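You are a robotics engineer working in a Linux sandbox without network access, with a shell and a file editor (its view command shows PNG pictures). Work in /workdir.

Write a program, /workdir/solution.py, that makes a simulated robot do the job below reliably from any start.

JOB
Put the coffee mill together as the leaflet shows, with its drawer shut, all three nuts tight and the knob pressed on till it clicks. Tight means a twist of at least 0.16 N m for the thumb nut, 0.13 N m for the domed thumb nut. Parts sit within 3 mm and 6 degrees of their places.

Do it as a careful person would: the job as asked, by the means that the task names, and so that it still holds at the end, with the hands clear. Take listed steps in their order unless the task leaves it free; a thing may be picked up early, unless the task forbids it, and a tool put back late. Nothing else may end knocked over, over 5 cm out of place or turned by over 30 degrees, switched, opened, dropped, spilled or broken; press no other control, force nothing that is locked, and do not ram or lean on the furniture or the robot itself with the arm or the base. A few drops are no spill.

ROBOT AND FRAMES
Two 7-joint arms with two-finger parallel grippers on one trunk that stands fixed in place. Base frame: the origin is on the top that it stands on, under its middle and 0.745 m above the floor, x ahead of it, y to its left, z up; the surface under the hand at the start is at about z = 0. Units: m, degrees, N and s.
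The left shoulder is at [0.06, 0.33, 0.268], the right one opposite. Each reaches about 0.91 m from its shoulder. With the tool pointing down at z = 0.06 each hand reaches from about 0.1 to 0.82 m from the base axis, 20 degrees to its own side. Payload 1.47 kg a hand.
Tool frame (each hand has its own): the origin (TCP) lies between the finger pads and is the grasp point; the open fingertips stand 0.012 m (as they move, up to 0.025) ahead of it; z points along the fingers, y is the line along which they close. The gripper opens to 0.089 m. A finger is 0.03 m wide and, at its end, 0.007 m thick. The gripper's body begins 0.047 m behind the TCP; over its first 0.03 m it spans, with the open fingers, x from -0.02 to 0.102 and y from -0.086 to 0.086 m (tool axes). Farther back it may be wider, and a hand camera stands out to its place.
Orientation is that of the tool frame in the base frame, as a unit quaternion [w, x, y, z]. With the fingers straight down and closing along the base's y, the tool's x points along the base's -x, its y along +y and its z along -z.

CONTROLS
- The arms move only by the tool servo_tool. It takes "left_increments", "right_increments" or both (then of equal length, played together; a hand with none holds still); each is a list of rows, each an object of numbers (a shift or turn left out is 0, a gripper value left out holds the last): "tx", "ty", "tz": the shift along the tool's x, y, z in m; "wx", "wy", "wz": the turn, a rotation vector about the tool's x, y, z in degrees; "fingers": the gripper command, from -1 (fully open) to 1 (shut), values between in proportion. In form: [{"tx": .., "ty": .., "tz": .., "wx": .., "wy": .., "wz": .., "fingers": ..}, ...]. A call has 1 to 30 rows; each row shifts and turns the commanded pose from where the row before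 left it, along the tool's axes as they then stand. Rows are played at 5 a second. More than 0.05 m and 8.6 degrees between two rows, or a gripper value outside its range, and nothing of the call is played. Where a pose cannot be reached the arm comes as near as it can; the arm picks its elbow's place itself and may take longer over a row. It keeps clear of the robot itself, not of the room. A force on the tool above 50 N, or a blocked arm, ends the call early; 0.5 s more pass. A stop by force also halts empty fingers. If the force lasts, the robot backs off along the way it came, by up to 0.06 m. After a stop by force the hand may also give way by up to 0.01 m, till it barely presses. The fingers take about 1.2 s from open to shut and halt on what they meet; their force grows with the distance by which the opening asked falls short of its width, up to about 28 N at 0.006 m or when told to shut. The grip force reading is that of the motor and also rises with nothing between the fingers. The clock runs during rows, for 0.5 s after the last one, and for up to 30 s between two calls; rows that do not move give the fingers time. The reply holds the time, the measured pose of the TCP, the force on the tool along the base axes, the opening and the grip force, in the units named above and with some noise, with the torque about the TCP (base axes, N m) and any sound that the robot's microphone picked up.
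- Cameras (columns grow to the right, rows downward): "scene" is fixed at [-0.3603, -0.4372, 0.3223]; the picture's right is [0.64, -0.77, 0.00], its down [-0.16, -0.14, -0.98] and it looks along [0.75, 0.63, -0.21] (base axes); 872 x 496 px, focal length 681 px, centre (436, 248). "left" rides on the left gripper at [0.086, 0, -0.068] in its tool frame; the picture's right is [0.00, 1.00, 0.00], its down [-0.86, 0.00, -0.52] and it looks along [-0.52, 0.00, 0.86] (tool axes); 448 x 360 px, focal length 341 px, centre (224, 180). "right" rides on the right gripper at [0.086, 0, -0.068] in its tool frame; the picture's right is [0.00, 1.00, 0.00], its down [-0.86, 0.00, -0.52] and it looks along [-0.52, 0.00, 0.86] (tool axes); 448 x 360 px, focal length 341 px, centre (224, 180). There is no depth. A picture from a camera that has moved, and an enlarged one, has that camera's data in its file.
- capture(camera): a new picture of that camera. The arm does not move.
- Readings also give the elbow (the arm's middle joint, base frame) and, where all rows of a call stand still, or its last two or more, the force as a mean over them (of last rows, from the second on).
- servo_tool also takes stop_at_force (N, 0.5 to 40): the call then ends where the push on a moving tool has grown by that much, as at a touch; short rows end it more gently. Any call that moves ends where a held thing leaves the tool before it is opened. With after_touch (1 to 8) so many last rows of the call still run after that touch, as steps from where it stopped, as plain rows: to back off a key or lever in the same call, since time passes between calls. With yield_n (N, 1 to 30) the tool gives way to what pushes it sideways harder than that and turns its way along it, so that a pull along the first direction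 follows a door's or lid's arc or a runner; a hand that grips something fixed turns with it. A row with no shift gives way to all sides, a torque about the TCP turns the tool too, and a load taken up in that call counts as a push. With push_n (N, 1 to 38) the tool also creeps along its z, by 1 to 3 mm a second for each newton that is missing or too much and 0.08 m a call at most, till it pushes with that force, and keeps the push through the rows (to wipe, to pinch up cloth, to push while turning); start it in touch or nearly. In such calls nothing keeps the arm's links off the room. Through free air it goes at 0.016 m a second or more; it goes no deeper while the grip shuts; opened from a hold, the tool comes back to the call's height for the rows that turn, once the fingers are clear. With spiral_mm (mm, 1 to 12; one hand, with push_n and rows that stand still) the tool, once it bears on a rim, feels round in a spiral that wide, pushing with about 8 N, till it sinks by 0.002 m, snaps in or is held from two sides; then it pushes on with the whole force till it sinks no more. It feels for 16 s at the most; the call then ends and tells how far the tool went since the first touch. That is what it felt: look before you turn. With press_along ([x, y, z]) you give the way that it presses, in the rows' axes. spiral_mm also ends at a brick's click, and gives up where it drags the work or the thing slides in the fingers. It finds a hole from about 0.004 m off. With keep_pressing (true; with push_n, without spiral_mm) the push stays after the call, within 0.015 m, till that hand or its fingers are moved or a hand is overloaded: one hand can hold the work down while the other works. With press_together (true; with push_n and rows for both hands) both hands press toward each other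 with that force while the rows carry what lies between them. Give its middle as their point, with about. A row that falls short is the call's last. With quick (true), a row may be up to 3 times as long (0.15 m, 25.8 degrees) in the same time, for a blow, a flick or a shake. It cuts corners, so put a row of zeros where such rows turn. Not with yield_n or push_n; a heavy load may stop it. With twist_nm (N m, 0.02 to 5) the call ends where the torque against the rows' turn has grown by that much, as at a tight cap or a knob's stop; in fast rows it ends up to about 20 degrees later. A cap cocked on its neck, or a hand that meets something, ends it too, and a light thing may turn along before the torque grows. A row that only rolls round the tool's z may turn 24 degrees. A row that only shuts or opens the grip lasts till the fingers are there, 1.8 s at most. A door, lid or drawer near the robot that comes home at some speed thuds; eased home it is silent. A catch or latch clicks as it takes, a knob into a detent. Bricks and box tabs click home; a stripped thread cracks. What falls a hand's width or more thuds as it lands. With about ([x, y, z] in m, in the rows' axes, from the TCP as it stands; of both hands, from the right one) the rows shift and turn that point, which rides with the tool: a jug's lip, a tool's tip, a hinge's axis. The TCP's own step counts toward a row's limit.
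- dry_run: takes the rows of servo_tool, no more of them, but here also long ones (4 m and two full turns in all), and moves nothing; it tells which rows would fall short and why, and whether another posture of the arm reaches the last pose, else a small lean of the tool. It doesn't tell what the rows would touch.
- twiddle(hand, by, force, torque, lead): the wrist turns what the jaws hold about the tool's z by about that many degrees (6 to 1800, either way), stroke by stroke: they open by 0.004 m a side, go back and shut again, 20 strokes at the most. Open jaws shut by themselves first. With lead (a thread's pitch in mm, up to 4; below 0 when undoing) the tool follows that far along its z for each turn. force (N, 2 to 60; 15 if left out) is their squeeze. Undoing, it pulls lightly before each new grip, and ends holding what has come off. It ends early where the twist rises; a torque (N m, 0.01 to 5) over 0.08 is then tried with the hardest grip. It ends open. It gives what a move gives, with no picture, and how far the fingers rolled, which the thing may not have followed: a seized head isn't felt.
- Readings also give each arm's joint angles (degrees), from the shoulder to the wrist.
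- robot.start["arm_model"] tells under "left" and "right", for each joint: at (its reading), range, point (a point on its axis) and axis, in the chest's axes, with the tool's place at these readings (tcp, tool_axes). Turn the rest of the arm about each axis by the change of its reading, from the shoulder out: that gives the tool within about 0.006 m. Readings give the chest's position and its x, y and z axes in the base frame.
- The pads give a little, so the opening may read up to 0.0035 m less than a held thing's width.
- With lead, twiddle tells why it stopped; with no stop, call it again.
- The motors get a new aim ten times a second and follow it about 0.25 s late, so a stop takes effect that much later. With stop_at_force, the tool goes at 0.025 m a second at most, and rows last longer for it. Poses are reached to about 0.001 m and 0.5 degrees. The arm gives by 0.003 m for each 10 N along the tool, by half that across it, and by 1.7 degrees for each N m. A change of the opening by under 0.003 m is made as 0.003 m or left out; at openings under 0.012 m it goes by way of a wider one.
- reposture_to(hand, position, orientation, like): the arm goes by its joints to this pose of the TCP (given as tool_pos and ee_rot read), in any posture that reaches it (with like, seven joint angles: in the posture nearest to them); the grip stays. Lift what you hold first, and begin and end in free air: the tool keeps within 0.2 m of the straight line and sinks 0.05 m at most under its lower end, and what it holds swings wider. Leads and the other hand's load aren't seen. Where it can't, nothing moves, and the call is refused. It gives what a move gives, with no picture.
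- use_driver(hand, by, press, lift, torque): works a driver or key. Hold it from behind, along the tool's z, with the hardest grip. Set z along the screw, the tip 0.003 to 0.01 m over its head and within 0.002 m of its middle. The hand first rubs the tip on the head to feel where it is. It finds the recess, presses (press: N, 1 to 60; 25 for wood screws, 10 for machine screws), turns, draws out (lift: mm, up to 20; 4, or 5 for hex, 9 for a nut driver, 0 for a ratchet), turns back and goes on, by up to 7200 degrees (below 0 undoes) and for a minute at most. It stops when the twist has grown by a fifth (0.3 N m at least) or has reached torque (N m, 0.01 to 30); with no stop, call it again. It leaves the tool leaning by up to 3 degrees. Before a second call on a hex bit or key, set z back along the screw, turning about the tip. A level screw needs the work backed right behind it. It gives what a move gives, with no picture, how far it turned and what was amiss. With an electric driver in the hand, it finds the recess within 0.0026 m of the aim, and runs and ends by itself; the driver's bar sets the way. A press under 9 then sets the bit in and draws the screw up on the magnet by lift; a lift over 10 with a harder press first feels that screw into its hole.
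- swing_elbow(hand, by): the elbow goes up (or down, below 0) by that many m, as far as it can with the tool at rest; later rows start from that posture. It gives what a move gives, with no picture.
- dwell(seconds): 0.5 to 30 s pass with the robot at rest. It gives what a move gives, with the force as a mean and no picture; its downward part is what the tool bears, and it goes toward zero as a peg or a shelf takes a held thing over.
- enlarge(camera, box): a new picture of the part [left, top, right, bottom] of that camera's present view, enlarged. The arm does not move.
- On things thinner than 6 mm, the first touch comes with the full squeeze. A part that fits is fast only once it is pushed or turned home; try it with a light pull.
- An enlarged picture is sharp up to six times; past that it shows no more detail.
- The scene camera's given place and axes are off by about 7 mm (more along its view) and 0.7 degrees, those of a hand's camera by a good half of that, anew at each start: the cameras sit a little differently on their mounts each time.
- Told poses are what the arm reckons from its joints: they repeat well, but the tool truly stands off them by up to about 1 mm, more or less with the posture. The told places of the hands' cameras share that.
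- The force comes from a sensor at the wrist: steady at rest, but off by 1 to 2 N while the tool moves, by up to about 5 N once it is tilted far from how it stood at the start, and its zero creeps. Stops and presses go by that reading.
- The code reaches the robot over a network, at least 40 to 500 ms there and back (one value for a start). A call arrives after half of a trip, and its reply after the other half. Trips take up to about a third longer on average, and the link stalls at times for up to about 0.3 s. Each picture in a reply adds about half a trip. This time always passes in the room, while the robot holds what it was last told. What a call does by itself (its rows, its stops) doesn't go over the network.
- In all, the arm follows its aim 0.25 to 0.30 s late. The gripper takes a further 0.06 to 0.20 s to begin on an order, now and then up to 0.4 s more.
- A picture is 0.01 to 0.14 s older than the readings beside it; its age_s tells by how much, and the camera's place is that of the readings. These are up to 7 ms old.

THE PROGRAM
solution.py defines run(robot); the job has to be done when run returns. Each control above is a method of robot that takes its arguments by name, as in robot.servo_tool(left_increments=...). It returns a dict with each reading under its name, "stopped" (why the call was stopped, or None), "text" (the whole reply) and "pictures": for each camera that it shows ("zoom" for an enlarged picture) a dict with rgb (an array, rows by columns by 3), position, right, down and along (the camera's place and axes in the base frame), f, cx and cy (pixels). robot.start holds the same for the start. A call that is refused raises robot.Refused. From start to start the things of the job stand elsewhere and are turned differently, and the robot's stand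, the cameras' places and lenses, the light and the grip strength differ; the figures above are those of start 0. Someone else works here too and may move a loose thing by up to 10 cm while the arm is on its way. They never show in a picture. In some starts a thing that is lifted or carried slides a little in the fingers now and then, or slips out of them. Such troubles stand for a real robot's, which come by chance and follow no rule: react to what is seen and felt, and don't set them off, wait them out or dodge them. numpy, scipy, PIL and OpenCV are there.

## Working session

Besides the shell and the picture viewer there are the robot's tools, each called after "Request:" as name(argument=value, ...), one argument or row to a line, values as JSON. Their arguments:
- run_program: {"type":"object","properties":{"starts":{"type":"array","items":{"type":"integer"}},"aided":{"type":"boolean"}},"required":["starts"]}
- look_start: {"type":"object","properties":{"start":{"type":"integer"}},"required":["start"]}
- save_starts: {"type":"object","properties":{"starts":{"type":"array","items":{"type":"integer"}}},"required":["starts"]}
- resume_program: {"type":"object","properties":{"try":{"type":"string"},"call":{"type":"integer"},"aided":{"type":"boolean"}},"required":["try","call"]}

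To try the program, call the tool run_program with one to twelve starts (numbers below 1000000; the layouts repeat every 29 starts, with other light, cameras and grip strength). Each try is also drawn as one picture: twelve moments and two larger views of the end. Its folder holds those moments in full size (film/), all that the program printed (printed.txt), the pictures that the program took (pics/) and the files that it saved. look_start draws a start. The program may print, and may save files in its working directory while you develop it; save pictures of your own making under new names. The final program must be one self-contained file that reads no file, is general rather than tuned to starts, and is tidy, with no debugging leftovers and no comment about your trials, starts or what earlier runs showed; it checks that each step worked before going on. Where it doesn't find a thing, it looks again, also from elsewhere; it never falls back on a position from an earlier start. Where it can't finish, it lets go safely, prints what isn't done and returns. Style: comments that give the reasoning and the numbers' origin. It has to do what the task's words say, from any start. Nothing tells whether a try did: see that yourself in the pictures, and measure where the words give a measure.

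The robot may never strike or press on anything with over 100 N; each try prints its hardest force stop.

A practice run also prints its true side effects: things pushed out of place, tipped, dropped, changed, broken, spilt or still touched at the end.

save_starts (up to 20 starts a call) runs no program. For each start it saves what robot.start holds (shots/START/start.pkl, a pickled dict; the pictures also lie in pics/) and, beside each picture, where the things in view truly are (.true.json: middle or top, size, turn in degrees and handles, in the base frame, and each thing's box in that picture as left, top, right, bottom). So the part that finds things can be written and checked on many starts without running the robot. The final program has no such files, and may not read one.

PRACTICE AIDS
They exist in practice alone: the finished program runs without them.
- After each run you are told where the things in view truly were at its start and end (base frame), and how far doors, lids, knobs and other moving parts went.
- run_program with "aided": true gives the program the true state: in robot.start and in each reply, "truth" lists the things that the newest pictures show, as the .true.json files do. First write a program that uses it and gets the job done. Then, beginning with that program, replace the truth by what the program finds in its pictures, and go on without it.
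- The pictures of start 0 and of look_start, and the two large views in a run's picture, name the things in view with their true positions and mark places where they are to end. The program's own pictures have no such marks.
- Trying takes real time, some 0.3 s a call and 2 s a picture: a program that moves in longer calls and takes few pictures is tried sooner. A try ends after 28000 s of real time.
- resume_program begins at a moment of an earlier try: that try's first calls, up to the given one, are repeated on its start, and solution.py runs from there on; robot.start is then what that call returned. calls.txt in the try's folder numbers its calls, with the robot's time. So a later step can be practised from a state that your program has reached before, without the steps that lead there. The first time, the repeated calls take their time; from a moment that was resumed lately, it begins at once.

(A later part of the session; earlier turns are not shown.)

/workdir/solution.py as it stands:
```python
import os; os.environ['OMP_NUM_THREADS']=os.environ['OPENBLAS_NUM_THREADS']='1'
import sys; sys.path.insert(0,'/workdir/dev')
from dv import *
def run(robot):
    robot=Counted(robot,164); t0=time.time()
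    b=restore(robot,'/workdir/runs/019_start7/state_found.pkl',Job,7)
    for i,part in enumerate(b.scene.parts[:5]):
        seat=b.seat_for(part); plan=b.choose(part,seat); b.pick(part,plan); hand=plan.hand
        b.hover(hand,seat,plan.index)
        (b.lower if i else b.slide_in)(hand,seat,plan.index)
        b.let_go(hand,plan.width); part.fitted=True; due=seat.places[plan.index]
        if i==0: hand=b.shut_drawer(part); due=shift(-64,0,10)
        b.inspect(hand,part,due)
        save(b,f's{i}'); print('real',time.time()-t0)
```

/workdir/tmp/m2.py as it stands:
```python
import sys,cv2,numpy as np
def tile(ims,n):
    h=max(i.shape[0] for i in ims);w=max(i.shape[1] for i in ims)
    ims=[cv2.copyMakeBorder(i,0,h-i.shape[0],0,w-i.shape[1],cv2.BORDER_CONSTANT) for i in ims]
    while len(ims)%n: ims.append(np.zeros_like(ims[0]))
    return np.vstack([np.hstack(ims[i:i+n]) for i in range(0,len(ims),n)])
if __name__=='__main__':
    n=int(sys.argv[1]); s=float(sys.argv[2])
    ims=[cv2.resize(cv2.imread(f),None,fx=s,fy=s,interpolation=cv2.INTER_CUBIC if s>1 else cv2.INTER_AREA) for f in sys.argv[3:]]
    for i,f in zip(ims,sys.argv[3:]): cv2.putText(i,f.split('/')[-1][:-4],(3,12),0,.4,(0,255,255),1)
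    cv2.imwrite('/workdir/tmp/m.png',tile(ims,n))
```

```bash
cd /workdir && ls && wc -l src/*.py dev/dv.py solution.py && cat src/a_geom.py src/b_parts.py
```

```text
dev
pics
runs
shots
solution.py
src
start0
tmp
  241 src/a_geom.py
  111 src/b_parts.py
  290 src/c_vision.py
  196 src/d_hand.py
  242 src/e_find.py
  151 src/f_grip.py
  310 src/g_work.py
   75 src/h_job.py
  152 dev/dv.py
   14 solution.py
 1782 total
import collections
import functools
import heapq
import itertools

import cv2
import numpy as np
from scipy import ndimage
from scipy.spatial.transform import Rotation

# ---------------------------------------------------------------------------------------------
# Poses are 4 x 4 matrices.  Lengths are in mm and angles in degrees, except in calls to the robot.
# ---------------------------------------------------------------------------------------------
X, Y, Z = np.eye(3)
norm = np.linalg.norm


def unit(v):
    return v / np.maximum(norm(v, axis=-1, keepdims=True), 1e-9)


def shift(x=0.0, y=0.0, z=0.0):
    pose = np.eye(4)
    pose[:3, 3] = (x, y, z) if np.isscalar(x) else x
    return pose


def turn(axis, degrees=1.0):
    pose = np.eye(4)
    pose[:3, :3] = Rotation.from_rotvec(np.asarray(axis, float) * degrees, degrees=True).as_matrix()
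    return pose


def inv(pose):
    return np.linalg.inv(pose)


def apply(pose, points):
    return np.asarray(points, float) @ pose[:3, :3].T + pose[:3, 3]


def rotvec(pose):
    return Rotation.from_matrix(pose[:3, :3]).as_rotvec(degrees=True)


def angle(a, b):
    return float(np.degrees(np.arccos(np.clip(unit(a) @ unit(b), -1, 1))))


def heading(v):
    return float(np.degrees(np.arctan2(v[1], v[0])))


def wrap(degrees, period=360.0):
    return (degrees + period / 2) % period - period / 2


def spun(pose, about, by):
    """The pose turned by the rotation vector `by` (base axes) round the point `about`."""
    return shift(about) @ turn(by) @ shift(-np.asarray(about)) @ pose


def swing(a, b):
    """The rotation vector of the shortest turn from direction a to direction b."""
    axis = np.cross(a, b)
    return (unit(axis) if norm(axis) > 1e-6 else unit(np.cross(a, [0.6, 0.8, 0.1]))) * angle(a, b)


# ---------------------------------------------------------------------------------------------
# Shapes: turned and extruded pieces.  A shape knows its edges (for finding it in pictures) and
# the distance from any point to it (for what hides what, and for keeping clear).
# ---------------------------------------------------------------------------------------------
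def polygon_distance(corners, u, v):
    """Signed distance from the points (u, v) to a polygon, below 0 inside."""
    square, inside = np.full(u.shape, np.inf), np.zeros(u.shape, bool)
    for a, b in zip(corners, np.roll(corners, -1, 0)):
        (du, dv), pu, pv = b - a, u - a[0], v - a[1]
        t = np.clip((pu * du + pv * dv) / (du * du + dv * dv), 0, 1)
        square = np.minimum(square, (pu - t * du) ** 2 + (pv - t * dv) ** 2)
        if dv:
            inside ^= ((a[1] > v) != (b[1] > v)) & (pu < pv * du / dv)
    return np.where(inside, -1, 1) * np.sqrt(square)


class Piece:
    """A polygon that is turned round z (given as r, z) or drawn out along z (given as x, y)."""

    def __init__(self, corners, heights=None, at=np.eye(4), hole=False, stuff=""):
        corners = np.array(corners, float)
        u, v = corners.T
        self.corners = corners if u @ np.roll(v, -1) > v @ np.roll(u, -1) else corners[::-1]
        self.heights, self.at, self.hole, self.stuff = heights, at, hole, stuff

    def distance(self, points):
        x, y, z = apply(inv(self.at), points).T
        if self.heights is None:
            # The side that lies on the axis is no surface, so it is moved out of the way.
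            corners = self.corners - np.outer(self.corners[:, 0] == 0, [50, 0])
            return polygon_distance(corners, np.hypot(x, y), z)
        across = polygon_distance(self.corners, x, y)
        along = np.maximum(self.heights[0] - z, z - self.heights[1])
        outside = np.hypot(np.maximum(across, 0), np.maximum(along, 0))
        return outside + np.minimum(np.maximum(across, along), 0)

    def lines(self):
        """The mesh's lines, each as: start, end and the normals of the two faces that meet there."""
        a, b = self.corners, np.roll(self.corners, -1, 0)
        out = unit((b - a)[:, ::-1] * [1, -1])
        lines = []
        for p, q, n, before in zip(a, b, out, np.roll(out, 1, 0)):
            if self.heights is not None:
                low, high = self.heights
                side = [*n, 0]
                lines += [([*p, low], [*q, low], side, -Z), ([*p, high], [*q, high], side, Z),
                          ([*p, low], [*p, high], side, [*before, 0])]
                continue
            step = np.pi / 24
            for t in np.arange(48) * step:
                def at(rz, dt):
                    return [rz[0] * np.cos(t + dt * step), rz[0] * np.sin(t + dt * step), rz[1]]
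                if p[0] > 0:
                    lines.append((at(p, 0), at(p, 1), at(n, 0.5), at(before, 0.5)))
                if abs(n[0]) > 0.05 and p[0] + q[0] > 0:
                    lines.append((at(p, 0), at(q, 0), at(n, 0.5), at(n, -0.5)))
        lines = np.array(lines, float) @ self.at[:3, :3].T
        lines[:, :2] += self.at[:3, 3]
        lines[:, 2:] *= -1 if self.hole else 1
        return lines


def lathe(*profile, **more):
    return Piece(profile, **more)


def rod(radius, low, high, **more):
    return lathe((0, low), (radius, low), (radius, high), (0, high), **more)


def box(x0, x1, y0, y1, z0, z1, **more):
    return Piece([(x0, y0), (x1, y0), (x1, y1), (x0, y1)], (z0, z1), **more)


class Shape:
    MARGIN = 8.0

    def __init__(self, *pieces, cell=0.5, period=360):
        """`period` is the turn round z after which it looks the same again, or 0 for a round shape."""
        self.pieces, self.cell, self.period = pieces, cell, period
        lines = np.concatenate([piece.lines() for piece in pieces])
        length = norm(lines[:, 1] - lines[:, 0], axis=1)
        count = np.ceil(length / (2.5 * cell)).astype(int)
        share = np.concatenate([(np.arange(n) + 0.5) / n for n in count])[:, None]
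        start, end, first, second = np.repeat(lines, count, 0).transpose(1, 0, 2)
        points = start + share * (end - start)
        outward = unit(first + second)
        # Lines that are buried in another piece, or where two pieces lie flush, are no edges.
        keep = (self.exact(points + 0.3 * outward) > 0.05) & (np.abs(self.exact(points)) < 0.25)
        keep &= np.minimum(self.exact(points + 0.3 * first), self.exact(points + 0.3 * second)) > -0.25
        self.points, self.along, self.outward = points[keep], unit(end - start)[keep], outward[keep]
        self.first, self.second = first[keep], second[keep]
        self.length = np.repeat(length / count, count)[keep]
        self.crease = (self.first * self.second).sum(1) < 0.8
        self.low, self.high = self.points.min(0), self.points.max(0)
        self.middle, self.radius = (self.low + self.high) / 2, norm(self.high - self.low) / 2
        self.field = None
        self.skin, self.facing, self.stuff = self.surface(max(2.5, 3 * cell))

    def surface(self, spacing):
        """Evenly spread points on the faces, with their normals and what they are made of."""
        axes = [np.linspace(a, b, int((b - a) / spacing) + 2) for a, b in zip(self.low - 0.1, self.high + 0.1)]
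        points = np.stack(np.meshgrid(*axes), -1).reshape(-1, 3)
        points = points[np.abs(self.exact(points)) < 0.55 * spacing]
        points = np.random.default_rng(0).permutation(points)  # so that any part of the list is a fair sample
        for _ in range(2):
            d = self.exact(points)
            normals = unit(np.stack([self.exact(points + 0.05 * e) - d for e in (X, Y, Z)], 1))
            points = points - d[:, None] * normals
        solid = [piece for piece in self.pieces if not piece.hole]
        nearest = np.argmin([piece.distance(points) for piece in solid], axis=0)
        return points, normals, np.array([piece.stuff for piece in solid])[nearest]

    def exact(self, points):
        distance = np.full(len(points), np.inf)
        for piece in self.pieces:
            d = piece.distance(points)
            distance = np.maximum(distance, -d) if piece.hole else np.minimum(distance, d)
        return distance

    def distance(self, points):
        """As exact(), but read from a table that is made at the first use."""
        origin = self.low - self.MARGIN
        if self.field is None:
            xs, ys, zs = (np.arange(a, b + self.MARGIN, self.cell) for a, b in zip(origin, self.high))
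            plane = np.stack(np.meshgrid(0, ys, zs, indexing="ij"), -1).reshape(-1, 3)
            slices = [self.exact(plane + x * X).astype(np.float32) for x in xs]
            self.field = np.reshape(slices, (len(xs), len(ys), len(zs)))
        index = np.rint((points - origin) / self.cell).astype(int)
        held = np.clip(index, 0, np.array(self.field.shape) - 1)
        beyond = np.sqrt(((index - held) ** 2).sum(-1)) * self.cell
        return self.field[held[..., 0], held[..., 1], held[..., 2]] + beyond

    def hides(self, points, eye):
        """Which points (in the shape's frame) are hidden from the eye by this shape."""
        ray = unit(eye - points)
        nearest = ((self.middle - points) * ray).sum(1)
        todo = np.flatnonzero(norm(points + nearest[:, None] * ray - self.middle, axis=1) < self.radius)
        depth = np.maximum(nearest - self.radius, self.cell)
        hidden = np.zeros(len(points), bool)
        while len(todo):
            d = self.distance(points[todo] + depth[todo, None] * ray[todo])
            hidden[todo] = d < -0.3 * self.cell
            depth[todo] += np.maximum(d, 2 * self.cell)
            todo = todo[~hidden[todo] & (depth[todo] < nearest[todo] + self.radius)]
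        return hidden

    def edges(self, eye, most):
        """Evenly spread points (as indices) on the outlines and creases that the eye sees."""
        ray = eye - self.points
        a, b = (ray * self.first).sum(1) > 0, (ray * self.second).sum(1) > 0
        index = np.flatnonzero((a != b) | (self.crease & a))
        seen = norm(np.cross(unit(ray[index]), self.along[index]), axis=1) * self.length[index]
        run = np.cumsum(seen)
        index = np.unique(index[np.searchsorted(run, (np.arange(most) + 0.5) / most * run[-1])])
        return index[~self.hides(self.points[index] + 0.6 * self.cell * self.outward[index], eye)]


def gap(points, solids, most=20.0):
    """How far the points keep from the table and from the solids (shape, pose), up to `most`."""
    least = min(most, points[:, 2].min())
    low, high = points.min(0), points.max(0)
    for shape, pose in solids:
        middle = apply(pose, shape.middle)
        if least < 0 or norm(middle - np.clip(middle, low, high)) > shape.radius + least:
            continue
        local = (points - pose[:3, 3]) @ pose[:3, :3]
        local = local[(np.abs(local - shape.middle) < shape.high - shape.middle + least).all(1)]
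        if len(local):
            rough = shape.distance(local)
            if rough.min() < least + shape.cell:
                least = min(least, shape.exact(local[np.argsort(rough)[:60]]).min())
    return least
# ---------------------------------------------------------------------------------------------
# The kit, measured on enlarged pictures.  Each part has its origin under it, on the axis of the
# mill, and stands as it will in the mill, whose x points from the drawer to the back.
# ---------------------------------------------------------------------------------------------
POST_Y, POST_TOP = 55.0, 142.0
CASE_HALF, CASE_TOP, PLINTH_TOP = 64.0, 80.0, 12.0
CRANK_ARM = 80.0
BOARD_TOP = 10.0


def segment(radius, chord):
    t = np.linspace(-1, 1, 28) * np.arccos(chord / radius)
    return radius * np.c_[np.cos(t), np.sin(t)]


def rounded(half, low, high, radius):
    t = np.radians([0, 30, 60, 90, 90, 120, 150, 180, 180, 210, 240, 270, 270, 300, 330, 360])
    middles = [(half - radius, high - radius), (radius - half, high - radius),
               (radius - half, low + radius), (half - radius, low + radius)]
    return np.repeat(middles, 4, 0) + radius * np.c_[np.cos(t), np.sin(t)]


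def pin(radius, low, high, **more):
    return lathe((0, low), (radius, low), (radius, high - 1), (radius - 1, high), (0, high), **more)


# The plinth's edges are rounded by 3 mm; the box that has the same outline from above is a little smaller.
CASE = Shape(
    box(-89.6, 73.6, -73.6, 73.6, 1.4, 10.6, stuff="grey"),
    box(-63.7, 63.7, -63.7, 63.7, PLINTH_TOP, 79.7, stuff="brown"), box(-63.8, 32, -30.3, 30.3, 11.9, 47.7, hole=True),
    lathe((0, 79.8), (25, 79.8), (23.4, 78.3), (23.4, 66.3), (5.6, 66.3), (4, 65), (4, 58), (0, 58), hole=True),
    *(pin(2.9, 79.7, POST_TOP, at=shift(y=y), stuff="grey") for y in (-POST_Y, POST_Y)), cell=1.5)
DRAWER = Shape(
    box(0, 93.3, -28, 28, 0, 34.2, stuff="wood"), box(0, 89.1, -24, 24, 4.4, 34.25, hole=True),
    box(0, 93.35, -24, 24, 31.1, 34.25, hole=True), box(-6.3, 0, -33.8, 33.8, 0.4, 38.5, stuff="brown"),
    lathe((0, 0), (4, 0), (4, 8.8), (7, 8.8), (8, 9.8), (8, 16), (6.5, 17.5), (0, 17.5),
          at=shift(-6.3, 0, 21.4) @ turn(Y, -90), stuff="brass"), cell=1.0)
SPINDLE = Shape(
    lathe((0, 0), (3, 0), (4, 1), (4, 13.7), (15.5, 13.7), (15.5, 17.5), (7.7, 37.5), (4.9, 37.5), (4.9, 89.8),
          (0, 89.8), stuff="grey"),
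    box(-3.3, 3.3, -3.3, 3.3, 89.8, 101.3, stuff="grey"), pin(2.5, 101.3, 112, stuff="grey"), period=0)
RING = Shape(lathe((19.4, 0), (22, 0), (23, 1), (23, 27), (22, 28), (19.4, 28), stuff="grey"), period=0)
HOPPER = Shape(lathe((23.6, 0), (27, 0), (27, 14), (46, 30.7), (46, 42), (43.5, 42), (43.5, 32.6), (23.6, 14.7),
                     stuff="copper"), cell=0.8, period=0)
BRIDGE = Shape(box(-11, 11, -67, 67, 0, 7.8, stuff="grey"), rod(5.6, -0.05, 7.85, hole=True),
               *(rod(3.7, -0.05, 7.85, hole=True, at=shift(y=y)) for y in (-POST_Y, POST_Y)), period=180)
NUT = Shape(lathe((4.1, 0), (6.8, 0), (6.8, 4), (11.4, 4), (11.4, 14), (4.1, 14), (3.2, 13.1), (3.2, 0.9),
                  stuff="brass"), cell=0.4, period=0)
LID = Shape(
    Piece(segment(46.7, 12), (7.2, 10.5), stuff="brown"), Piece(segment(41, 12.4), (0, 7.2), stuff="wood"),
    lathe((0, 10.5), (4.9, 10.5), (4.9, 14.8), (5.9, 14.8), (6.9, 15.8), (6.9, 25), (6.3, 26.4), (4.9, 27), (0, 27),
          at=shift(27), stuff="brass"))
WHEEL = Shape(lathe((6.4, 0), (16.4, 0), (16.4, 11.8), (6.4, 11.8), (5.5, 10.9), (5.5, 0.9), stuff="grey"), cell=0.4, period=0)
CRANK = Shape(
    rod(11, 0, 11, stuff="red"), box(0, CRANK_ARM, -5.8, 5.8, 3.8, 10.9, stuff="red"),
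    rod(8, 0, 11, at=shift(CRANK_ARM), stuff="red"), pin(2.9, 11, 23, at=shift(CRANK_ARM), stuff="grey"),
    box(-3.9, 3.9, -3.9, 3.9, -0.05, 11.05, hole=True))
DOME = Shape(lathe((3.5, 0), (10.4, 0), (10.4, 12), (9, 12), (8, 16), (4.9, 19.5), (0, 20.8), (0, 12), (2.7, 12),
                   (2.7, 0.8), stuff="grey"), cell=0.4, period=0)
KNOB = Shape(lathe((4.4, 0), (7.5, 0), (7.5, 2.9), (13, 14), (13.6, 19.7), (13.3, 28), (10.8, 33), (5.3, 35.5),
                   (0, 36), (0, 13), (3.3, 13), (3.3, 1), stuff="ebony"), cell=0.4, period=0)

# What stands round about: two boards that the parts come on, one with a holder and one with two
# battens, and the leaflet, which leans back.
BOARD = Shape(box(-135, 135, -120, 120, 0, BOARD_TOP, stuff="wood"), cell=2.0)
HOLDER = Shape(lathe((4.5, 10), (19.8, 10), (19.8, 26), (4.5, 26), at=shift(75, -65), stuff="wood"))
BATTENS = Shape(*(box(10, 50, y - 4, y + 4, 10, 18, stuff="wood") for y in (-30, 30)))
LEAFLET = Shape(box(0, 3, -210, 210, 3, 300, at=turn(Y, 27.3), stuff="grey"), cell=3.0)

# ---------------------------------------------------------------------------------------------
# The hand, in the tool frame: the sizes given with the robot, and the rest from pictures that
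# one hand took of the other.  A finger has its origin at the middle of its pad's tip.
# ---------------------------------------------------------------------------------------------
FULL_OPEN = 88.8
CAMERA = shift(86, 0, -68) @ turn(Y, -31.25) @ turn(Z, 90)
EDGEWISE = turn(X, 90) @ turn(Y, 90)  # for outlines given as (y, z) and drawn out along x
FLATWISE = turn(X, 90)                # for outlines given as (x, z) and drawn out along y
PAD_END = 2.2                         # the rubber ends that far short of the nominal fingertip
BACKING = box(-8.3, 8.3, 7, 13.9, -44, -12.7)
TIP = Shape(Piece(rounded(14.9, -39.6, -PAD_END, 2.8), (-2, -0.15), at=FLATWISE),
            Piece(rounded(16.3, -41, -2.1, 1.5), (-7, -2), at=FLATWISE), BACKING, cell=0.6)
FINGER = Shape(
    Piece(rounded(16, -41, 0, 2), (-7, 0), at=FLATWISE), BACKING, box(-13, 13, 4, 17, -58, -39),
    Piece([(8, -44), (14, -38), (32, -56), (50, -60), (50, -80), (8, -80)], (-8, 8), at=EDGEWISE), cell=1.0)
PALM = Shape(
    Piece([(-20, -46), (26, -46), (37, -150), (-37, -150)], (-52, 52), at=FLATWISE),
    box(-54, -28, -22, 22, -119, -79), box(68, 106, -14, 14, -94, -60),
    Piece([(30, -130), (30, -112), (75, -80), (85, -92)], (-7, 7), at=FLATWISE),
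    rod(50, -290, -150), cell=3.0)


def tip_ahead(opening):
    """The fingers hang on links of 55 mm, so their tips come forward as they shut (12 to 25 mm)."""
    return 12.0 + np.sqrt(55.0 ** 2 - (opening / 2 - 9) ** 2) - 42.05


def fingers(tool, opening):
    return [(FINGER, tool @ turn(Z, side) @ shift(0, opening / 2, tip_ahead(opening))) for side in (0, 180)]


@functools.lru_cache(maxsize=64)
def hull(opening):
    """Points on the hand.  The palm is known less well than the fingers, so it is taken 3 mm larger."""
    finger = np.vstack([FINGER.points[::2], FINGER.skin[::3]])
    palm = np.vstack([PALM.skin + 3 * PALM.facing, PALM.points[::2] + 3 * PALM.outward[::2]])
    return np.vstack([palm, *(apply(pose, finger) for _, pose in fingers(np.eye(4), opening))])


# The robot's own foot plate, mast and arm bases.
FOOT = Shape(box(-60, 100, -45, 45, 0, 100), rod(40, 0, 420), cell=4.0)
ARM_BASE = Shape(rod(66, 0, 330), cell=4.0)
```

```bash
cd /workdir && cat src/c_vision.py
```

```text
# ---------------------------------------------------------------------------------------------
# Pictures, and fitting a shape's edges to them.
# ---------------------------------------------------------------------------------------------
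# Log colour (brightness, red less green, green less blue) as measured against the table's wood,
# which takes out the light and the camera's cast: the mean, then the spread.  Glare draws every
# colour toward grey, hence the paler entries; shade deepens the case's brown.
COLOURS = (("wood", (-0.2, 0.0, 0.0), (0.5, 0.04, 0.06)),
           ("grey", (-0.2, -0.19, -0.27), (0.8, 0.06, 0.08)), ("grey", (-0.4, -0.08, -0.15), (0.4, 0.04, 0.05)),
           ("brown", (-0.55, 0.19, 0.0), (0.45, 0.06, 0.1)), ("brown", (-0.15, 0.05, -0.15), (0.3, 0.06, 0.05)),
           ("brown", (-1.45, 0.33, 0.3), (0.3, 0.08, 0.1)),
           ("brass", (-0.3, 0.04, 0.48), (0.5, 0.08, 0.16)),
           ("copper", (-0.6, 0.34, 0.22), (0.4, 0.08, 0.08)),
           ("red", (-0.5, 0.58, -0.17), (0.5, 0.18, 0.09)),
           ("ebony", (-1.2, 0.07, -0.08), (0.25, 0.08, 0.08)))
STUFFS = list(dict.fromkeys(name for name, _, _ in COLOURS))


def log_colour(rgb):
    r, g, b = cv2.split(np.log(cv2.GaussianBlur(rgb.astype(np.float32), (0, 0), 1.0) + 10))
    return np.dstack([(r + g + b) / 3, r - g, g - b])


def wood_colour(pictures):
    """Most of what the survey shows is wood, apart from the fingers in the lowest third."""
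    return np.median(np.concatenate([log_colour(p.rgb)[:220:4, ::4].reshape(-1, 3) for p in pictures]), axis=0)


class Picture:
    FAINT = 0.02  # the least step in log colour per pixel that counts as an edge, above the grain

    def __init__(self, told, tool, mount, blockers=(), wood=None):
        self.rgb, self.f, self.wood = told["rgb"], float(told["f"]), wood
        self.centre = np.array([told["cx"], told["cy"]], float) - 0.5
        self.size = np.array(self.rgb.shape[1::-1])
        self.told = shift(np.array(told["position"]) * 1000.0)
        axes = np.column_stack([told["right"], told["down"], told["along"]])
        self.told[:3, :3] = Rotation.from_matrix(axes).as_matrix()
        self.tool, self.blockers = tool, list(blockers)
        self.set_mount(mount)
        self.fields = {}

    def set_mount(self, mount):
        """`mount` is where the camera truly sits, in the frame of its told place."""
        self.pose = self.told @ mount
        self.eye = self.pose[:3, 3]

    def project(self, points):
        p = (np.asarray(points, float) - self.eye) @ self.pose[:3, :3]
        return p[..., :2] * (self.f / np.maximum(p[..., 2:], 1.0)) + self.centre

    def rays(self, pixels):
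        p = (np.asarray(pixels, float) - self.centre) / self.f
        return unit(p @ self.pose[:3, :2].T + self.pose[:3, 2])

    def on_level(self, pixels, z):
        ray = self.rays(pixels)
        return self.eye + ray * ((z - self.eye[2]) / np.minimum(ray[..., 2:], -1e-3))

    def scale(self, point):
        """Pixels per mm at that point."""
        return self.f / max((point - self.eye) @ self.pose[:3, 2], 1.0)

    def hidden(self, points, blockers=()):
        hidden = np.zeros(len(points), bool)
        for shape, pose in (*self.blockers, *blockers):
            back, index = inv(pose), np.flatnonzero(~hidden)
            hidden[index] = shape.hides(apply(back, points[index]), apply(back, self.eye))
        return hidden

    def shows(self, points, blockers=()):
        pixels = self.project(points)
        seen = ((pixels > 2) & (pixels < self.size - 3)).all(1)
        seen[seen] = ~self.hidden(points[seen], blockers)
        return seen

    def edge_field(self):
        """Squared colour gradient as two channels with the angle doubled, so that its sign drops out.

        Logarithms make it independent of the light; hue steps count extra because shadows have none.
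        """
        if "edge" not in self.fields:
            r, g, b = cv2.split(np.log(self.rgb.astype(np.float32) + 14))
            total = 0
            for channel, blur in (((r + g + b) / 3, 0.8), (1.6 * (r - g), 1.2), (1.2 * (g - b), 1.2)):
                smooth = cv2.GaussianBlur(channel, (0, 0), blur)
                du, dv = (cv2.Scharr(smooth, -1, *order, scale=1 / 32) for order in ((1, 0), (0, 1)))
                total = total + np.dstack([du * du - dv * dv, 2 * du * dv])
            self.fields["edge"] = total
        return self.fields["edge"]

    def stuff_at(self, points):
        """For each point, how likely its pixel shows each of the STUFFS."""
        if "stuff" not in self.fields:
            colour = log_colour(self.rgb) - self.wood
            # Each picture has its own exposure, so brightness is taken against the wood in it.
            wooden = np.abs(colour[..., 1:]).max(-1) < 0.07
            colour[..., 0] -= np.median(colour[wooden, 0]) if wooden.mean() > 0.05 else 0
            odds = np.zeros(colour.shape[:2] + (len(STUFFS),), np.float32)
            for name, mean, spread in COLOURS:
                off = (colour - np.float32(mean)) / np.float32(spread)
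                odds[..., STUFFS.index(name)] += np.exp(-0.5 * (off * off).sum(-1))
            self.fields["stuff"] = np.uint8(255 * odds / (odds.sum(-1, keepdims=True) + 0.003))
        u, v = np.clip(np.rint(self.project(points)), 0, self.size - 1).astype(int).T
        return self.fields["stuff"][v, u] / 255

    def edge_maps(self, spread):
        """For eight directions, how clear an edge lies within `spread` pixels, less the clutter round it."""
        if spread not in self.fields:
            field, maps = self.edge_field(), []
            disc = cv2.getStructuringElement(cv2.MORPH_ELLIPSE, (2 * spread - 1,) * 2)
            for t in np.arange(8) * np.pi / 4:
                along = np.maximum(field @ np.float32([np.cos(t), np.sin(t)]), 0)
                clear = along / (np.hypot(*cv2.split(field)) + self.FAINT ** 2)
                near = cv2.GaussianBlur(cv2.dilate(clear ** 2, disc), (0, 0), 0.5 * spread)
                maps.append(100 * (near - 0.7 * cv2.blur(near, (10 * spread + 1,) * 2)))
            self.fields[spread] = np.int8(maps)
        return self.fields[spread]


def sample(image, pixels):
    pixels = np.asarray(pixels, np.float32)
    flat = np.clip(pixels.reshape(-1, pixels.shape[-2], 2), -9, 9999)
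    values = cv2.remap(image, flat, None, cv2.INTER_LINEAR)
    return values.reshape(pixels.shape[:-1] + image.shape[2:])


def outline(shape, pose, picture, most, blockers=()):
    """A shape's edge points that the picture shows: in space, as pixels, and the edges' normals."""
    index = shape.edges(apply(inv(pose), picture.eye), most)
    points = apply(pose, shape.points[index])
    seen = picture.shows(points + 0.5 * shape.outward[index] @ pose[:3, :3].T, blockers)
    points, along = points[seen], shape.along[index[seen]] @ pose[:3, :3].T
    pixels = picture.project(points)
    return points, pixels, unit(picture.project(points + 0.1 * along) - pixels)[:, ::-1] * [1, -1]


def match(shape, pose, picture, reach, most=400, blockers=()):
    """Looks across each of the shape's edges for an edge in the picture, up to `reach` mm away.

    Gives the points, the direction in space in which each was sought, how far off the picture's
    edge lies (mm) and how clear it is (0 to 1).
    """
    points, pixels, normal = outline(shape, pose, picture, most, blockers)
    if len(points) < 5:
        return np.zeros((0, 3)), np.zeros((0, 3)), np.zeros(0), np.zeros(0)
    scale = picture.f / ((points - picture.eye) @ picture.pose[:3, 2])
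    span = max(reach * np.median(scale), 2.5)
    steps = np.arange(-np.ceil(span) - 1, np.ceil(span) + 1.1, 0.5)
    line = pixels[:, None] + steps[:, None] * normal[:, None]
    side = normal[:, None, ::-1] * [1.5, -1.5]
    field = sum(sample(picture.edge_field(), line + k * side) for k in (-1, 0, 1)) / 3
    u, v = normal.T[:, :, None]
    strength = np.sqrt(np.maximum(field[..., 0] * (u * u - v * v) + field[..., 1] * 2 * u * v, 0))
    before, here, after = strength[:, :-2], strength[:, 1:-1], strength[:, 2:]
    clear = here ** 2 / (here ** 2 + picture.FAINT ** 2) * ((here >= before) & (here > after))
    merit = clear * here ** 0.3 * np.exp(-(steps[1:-1] / span) ** 2)
    best = np.arange(len(points)), merit.argmax(1)
    bend = np.minimum(before[best] - 2 * here[best] + after[best], -1e-9)
    offset = steps[1:-1][best[1]] + 0.25 * np.clip((before[best] - after[best]) / bend, -2, 2)
    axes = picture.pose[:3, :3]
    slant = ((pixels - picture.centre) * normal).sum(1) / picture.f
    return points, normal @ axes[:, :2].T - np.outer(slant, axes[:, 2]), offset / scale, clear[best]


def solve(rows, offsets, weights, prior, pull, tolerance):
    """Least squares in which offsets well beyond `tolerance` lose their say."""
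    step = np.zeros(rows.shape[1])
    for k in (2.0, 1.4, 1.0, 1.0):
        w = weights / (1 + ((offsets - rows @ step) / (k * tolerance)) ** 2) ** 2
        step = np.linalg.solve(rows.T @ (rows * w[:, None]) + prior, rows.T @ (w * offsets) + pull)
    return step


def motion_rows(points, directions, about):
    """How far each point moves along its direction per mm of shift and per degree of turn."""
    return np.hstack([directions, np.radians(np.cross(points - about, directions))])


def fit(shape, pose, pictures, reaches=(3, 2, 1.2, 0.8, 0.6), slack=None, blockers=(), axes=np.eye(3)):
    """Moves the shape till its edges lie on the pictures' edges.

    `slack` says how far (mm and degrees, in `axes`) it may be expected to lie from the given pose.
    """
    first = pose
    scaled = np.kron(np.eye(2), axes) / np.array(slack or (10, 10, 10, 20, 20, 20), float)
    prior = scaled @ scaled.T
    for reach in reaches:
        middle = apply(pose, shape.middle)
        found = [match(shape, pose, p, reach, 300, blockers) for p in pictures]
        points, directions, offsets, clear = map(np.concatenate, zip(*found))
        if len(points) < 10:
            break
        back = np.r_[apply(first, shape.middle) - middle, rotvec(first @ inv(pose))]
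        # Neighbouring points err alike, so each counts as a measurement good to twice the reach.
        step = solve(motion_rows(points, directions, middle), offsets, clear / (2 * reach) ** 2,
                     prior, prior @ back, 0.4 * reach)
        pose = shift(step[:3]) @ spun(pose, middle, step[3:])
    return pose


def agreement(shape, pose, pictures, blockers=(), within=0.4):
    """The share of the shape's edges that the pictures bear out."""
    marks = []
    for picture in pictures:
        _, _, offsets, clear = match(shape, pose, picture, 1.5 * within, 300, blockers)
        limit = max(within, 1.0 / picture.scale(apply(pose, shape.middle)))
        marks.append(clear * np.exp(-0.5 * (offsets / limit) ** 2))
    marks = np.concatenate(marks)
    return float(marks.sum() / max(len(marks), 30))


def scan(shape, pose, shifts, pictures, within, blockers=(), most=60):
    """For each shift of the pose, how well the pictures have edges within so many mm of the shape's."""
    total, count = np.zeros(len(shifts)), np.zeros(len(shifts))
    for picture in pictures:
        index = shape.edges(apply(inv(pose), picture.eye), most)
        points = apply(pose, shape.points[index])
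        free = ~picture.hidden(points, blockers)
        points, along = points[free], shape.along[index[free]] @ pose[:3, :3].T
        du, dv = (picture.project(points + 0.1 * along) - picture.project(points)).T
        layer = np.rint(np.arctan2(du, -dv) / (np.pi / 8)).astype(np.int32) % 8
        axes, (width, height) = picture.pose[:3, :3], picture.size
        x, y, z = np.float32((points - picture.eye) @ axes).T[:, None] + np.float32(shifts @ axes).T[:, :, None]
        scale = np.float32(picture.f) / np.maximum(z, 1)
        u, v = (np.int32(w * scale + np.float32(c + 0.5)) for w, c in zip((x, y), picture.centre))
        inside = (u > 1) & (u < width - 2) & (v > 1) & (v < height - 2)
        depth = max(norm(apply(pose, shape.middle) - picture.eye), 1.0)
        maps = picture.edge_maps(max(1, int(round(within * picture.f / depth))))
        total += (maps.take((layer * height + v) * width + u, mode="clip") * inside).sum(1)
        count += inside.sum(1)
    # The half view added below keeps a pose from winning by a few points at a picture's border.
    return total / 100 / (count + most / 2)


def lattice(step, *spans):
    """Shifts on a grid; each span is (from, to) along x, y and z."""
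    return np.stack(np.meshgrid(*(np.arange(a, b + 0.01, step) for a, b in spans)), -1).reshape(-1, 3)


def rough_mount(tips):
    """Where a hand's camera sits to a millimetre or two, from pictures of its fingers (pose, picture)."""
    mount = np.eye(4)
    for step, span in ((1.5, 15), (0.7, 3)):
        shifts = lattice(step, *[(-span, span)] * 3)
        merit = 0
        for pose, picture in tips:
            picture.set_mount(mount)
            merit += scan(TIP, pose, -shifts @ picture.pose[:3, :3].T, [picture], 0.7 * step)
        mount = mount @ shift(shifts[merit.argmax()])
    return mount


def calibrate(mount, case, of_case, tips):
    """Refines the mount: views of the case from all round pin down its axes, the fingers its place."""
    # The case stands flat on the table; the mount is off by some 4 mm and 0.4 degrees.
    prior = np.diag(1 / np.array([10, 10, 1, 0.2, 0.2, 5, 6, 6, 6, 0.5, 0.5, 0.5]) ** 2)
    first = case
    for reach in (6, 4, 3, 2, 1.5, 1.2, 1, 0.8):
        rows, offsets, weights = [], [], []
        middle = apply(case, CASE.middle)
        for shape, pose, picture in [(CASE, case, p) for p in of_case] + [(TIP, *tip) for tip in tips]:
            picture.set_mount(mount)
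            axes = picture.pose[:3, :3]
            points, directions, offset, clear = match(shape, pose, picture, min(reach, 6 if shape is CASE else 1), 500)
            rows.append(np.hstack([motion_rows(points, directions, middle) * (shape is CASE),
                                   -motion_rows((points - picture.eye) @ axes, directions @ axes, 0)]))
            offsets.append(offset)
            weights.append(clear / (2 * reach) ** 2)
        back = np.r_[apply(first, CASE.middle) - middle, rotvec(first @ inv(case)), -mount[:3, 3], -rotvec(mount)]
        step = solve(*map(np.concatenate, (rows, offsets, weights)), prior, prior @ back, 0.4 * reach)
        case = shift(step[:3]) @ spun(case, middle, step[3:6])
        mount = mount @ shift(step[6:9]) @ turn(step[9:])
    for picture in of_case:
        picture.set_mount(mount)
    return case, mount


def colour_match(shape, pose, pictures, blockers=()):
    """The share of the shape's faces that the pictures show in the right colour.  Wood proves nothing."""
    index = np.flatnonzero(shape.stuff != "wood")[:400]
    normals = shape.facing[index] @ pose[:3, :3].T
    points = apply(pose, shape.skin[index]) + shape.cell * normals
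    stuff = np.array([STUFFS.index(name) for name in shape.stuff[index]])
    right = total = 0.0
    for picture in pictures:
        weight = np.maximum((unit(picture.eye - points) * normals).sum(1), 0)
        weight *= picture.shows(points, [(shape, pose), *blockers])
        right += weight @ picture.stuff_at(points)[np.arange(len(points)), stuff]
        total += weight.sum()
    return right / max(total, 1.0)
```

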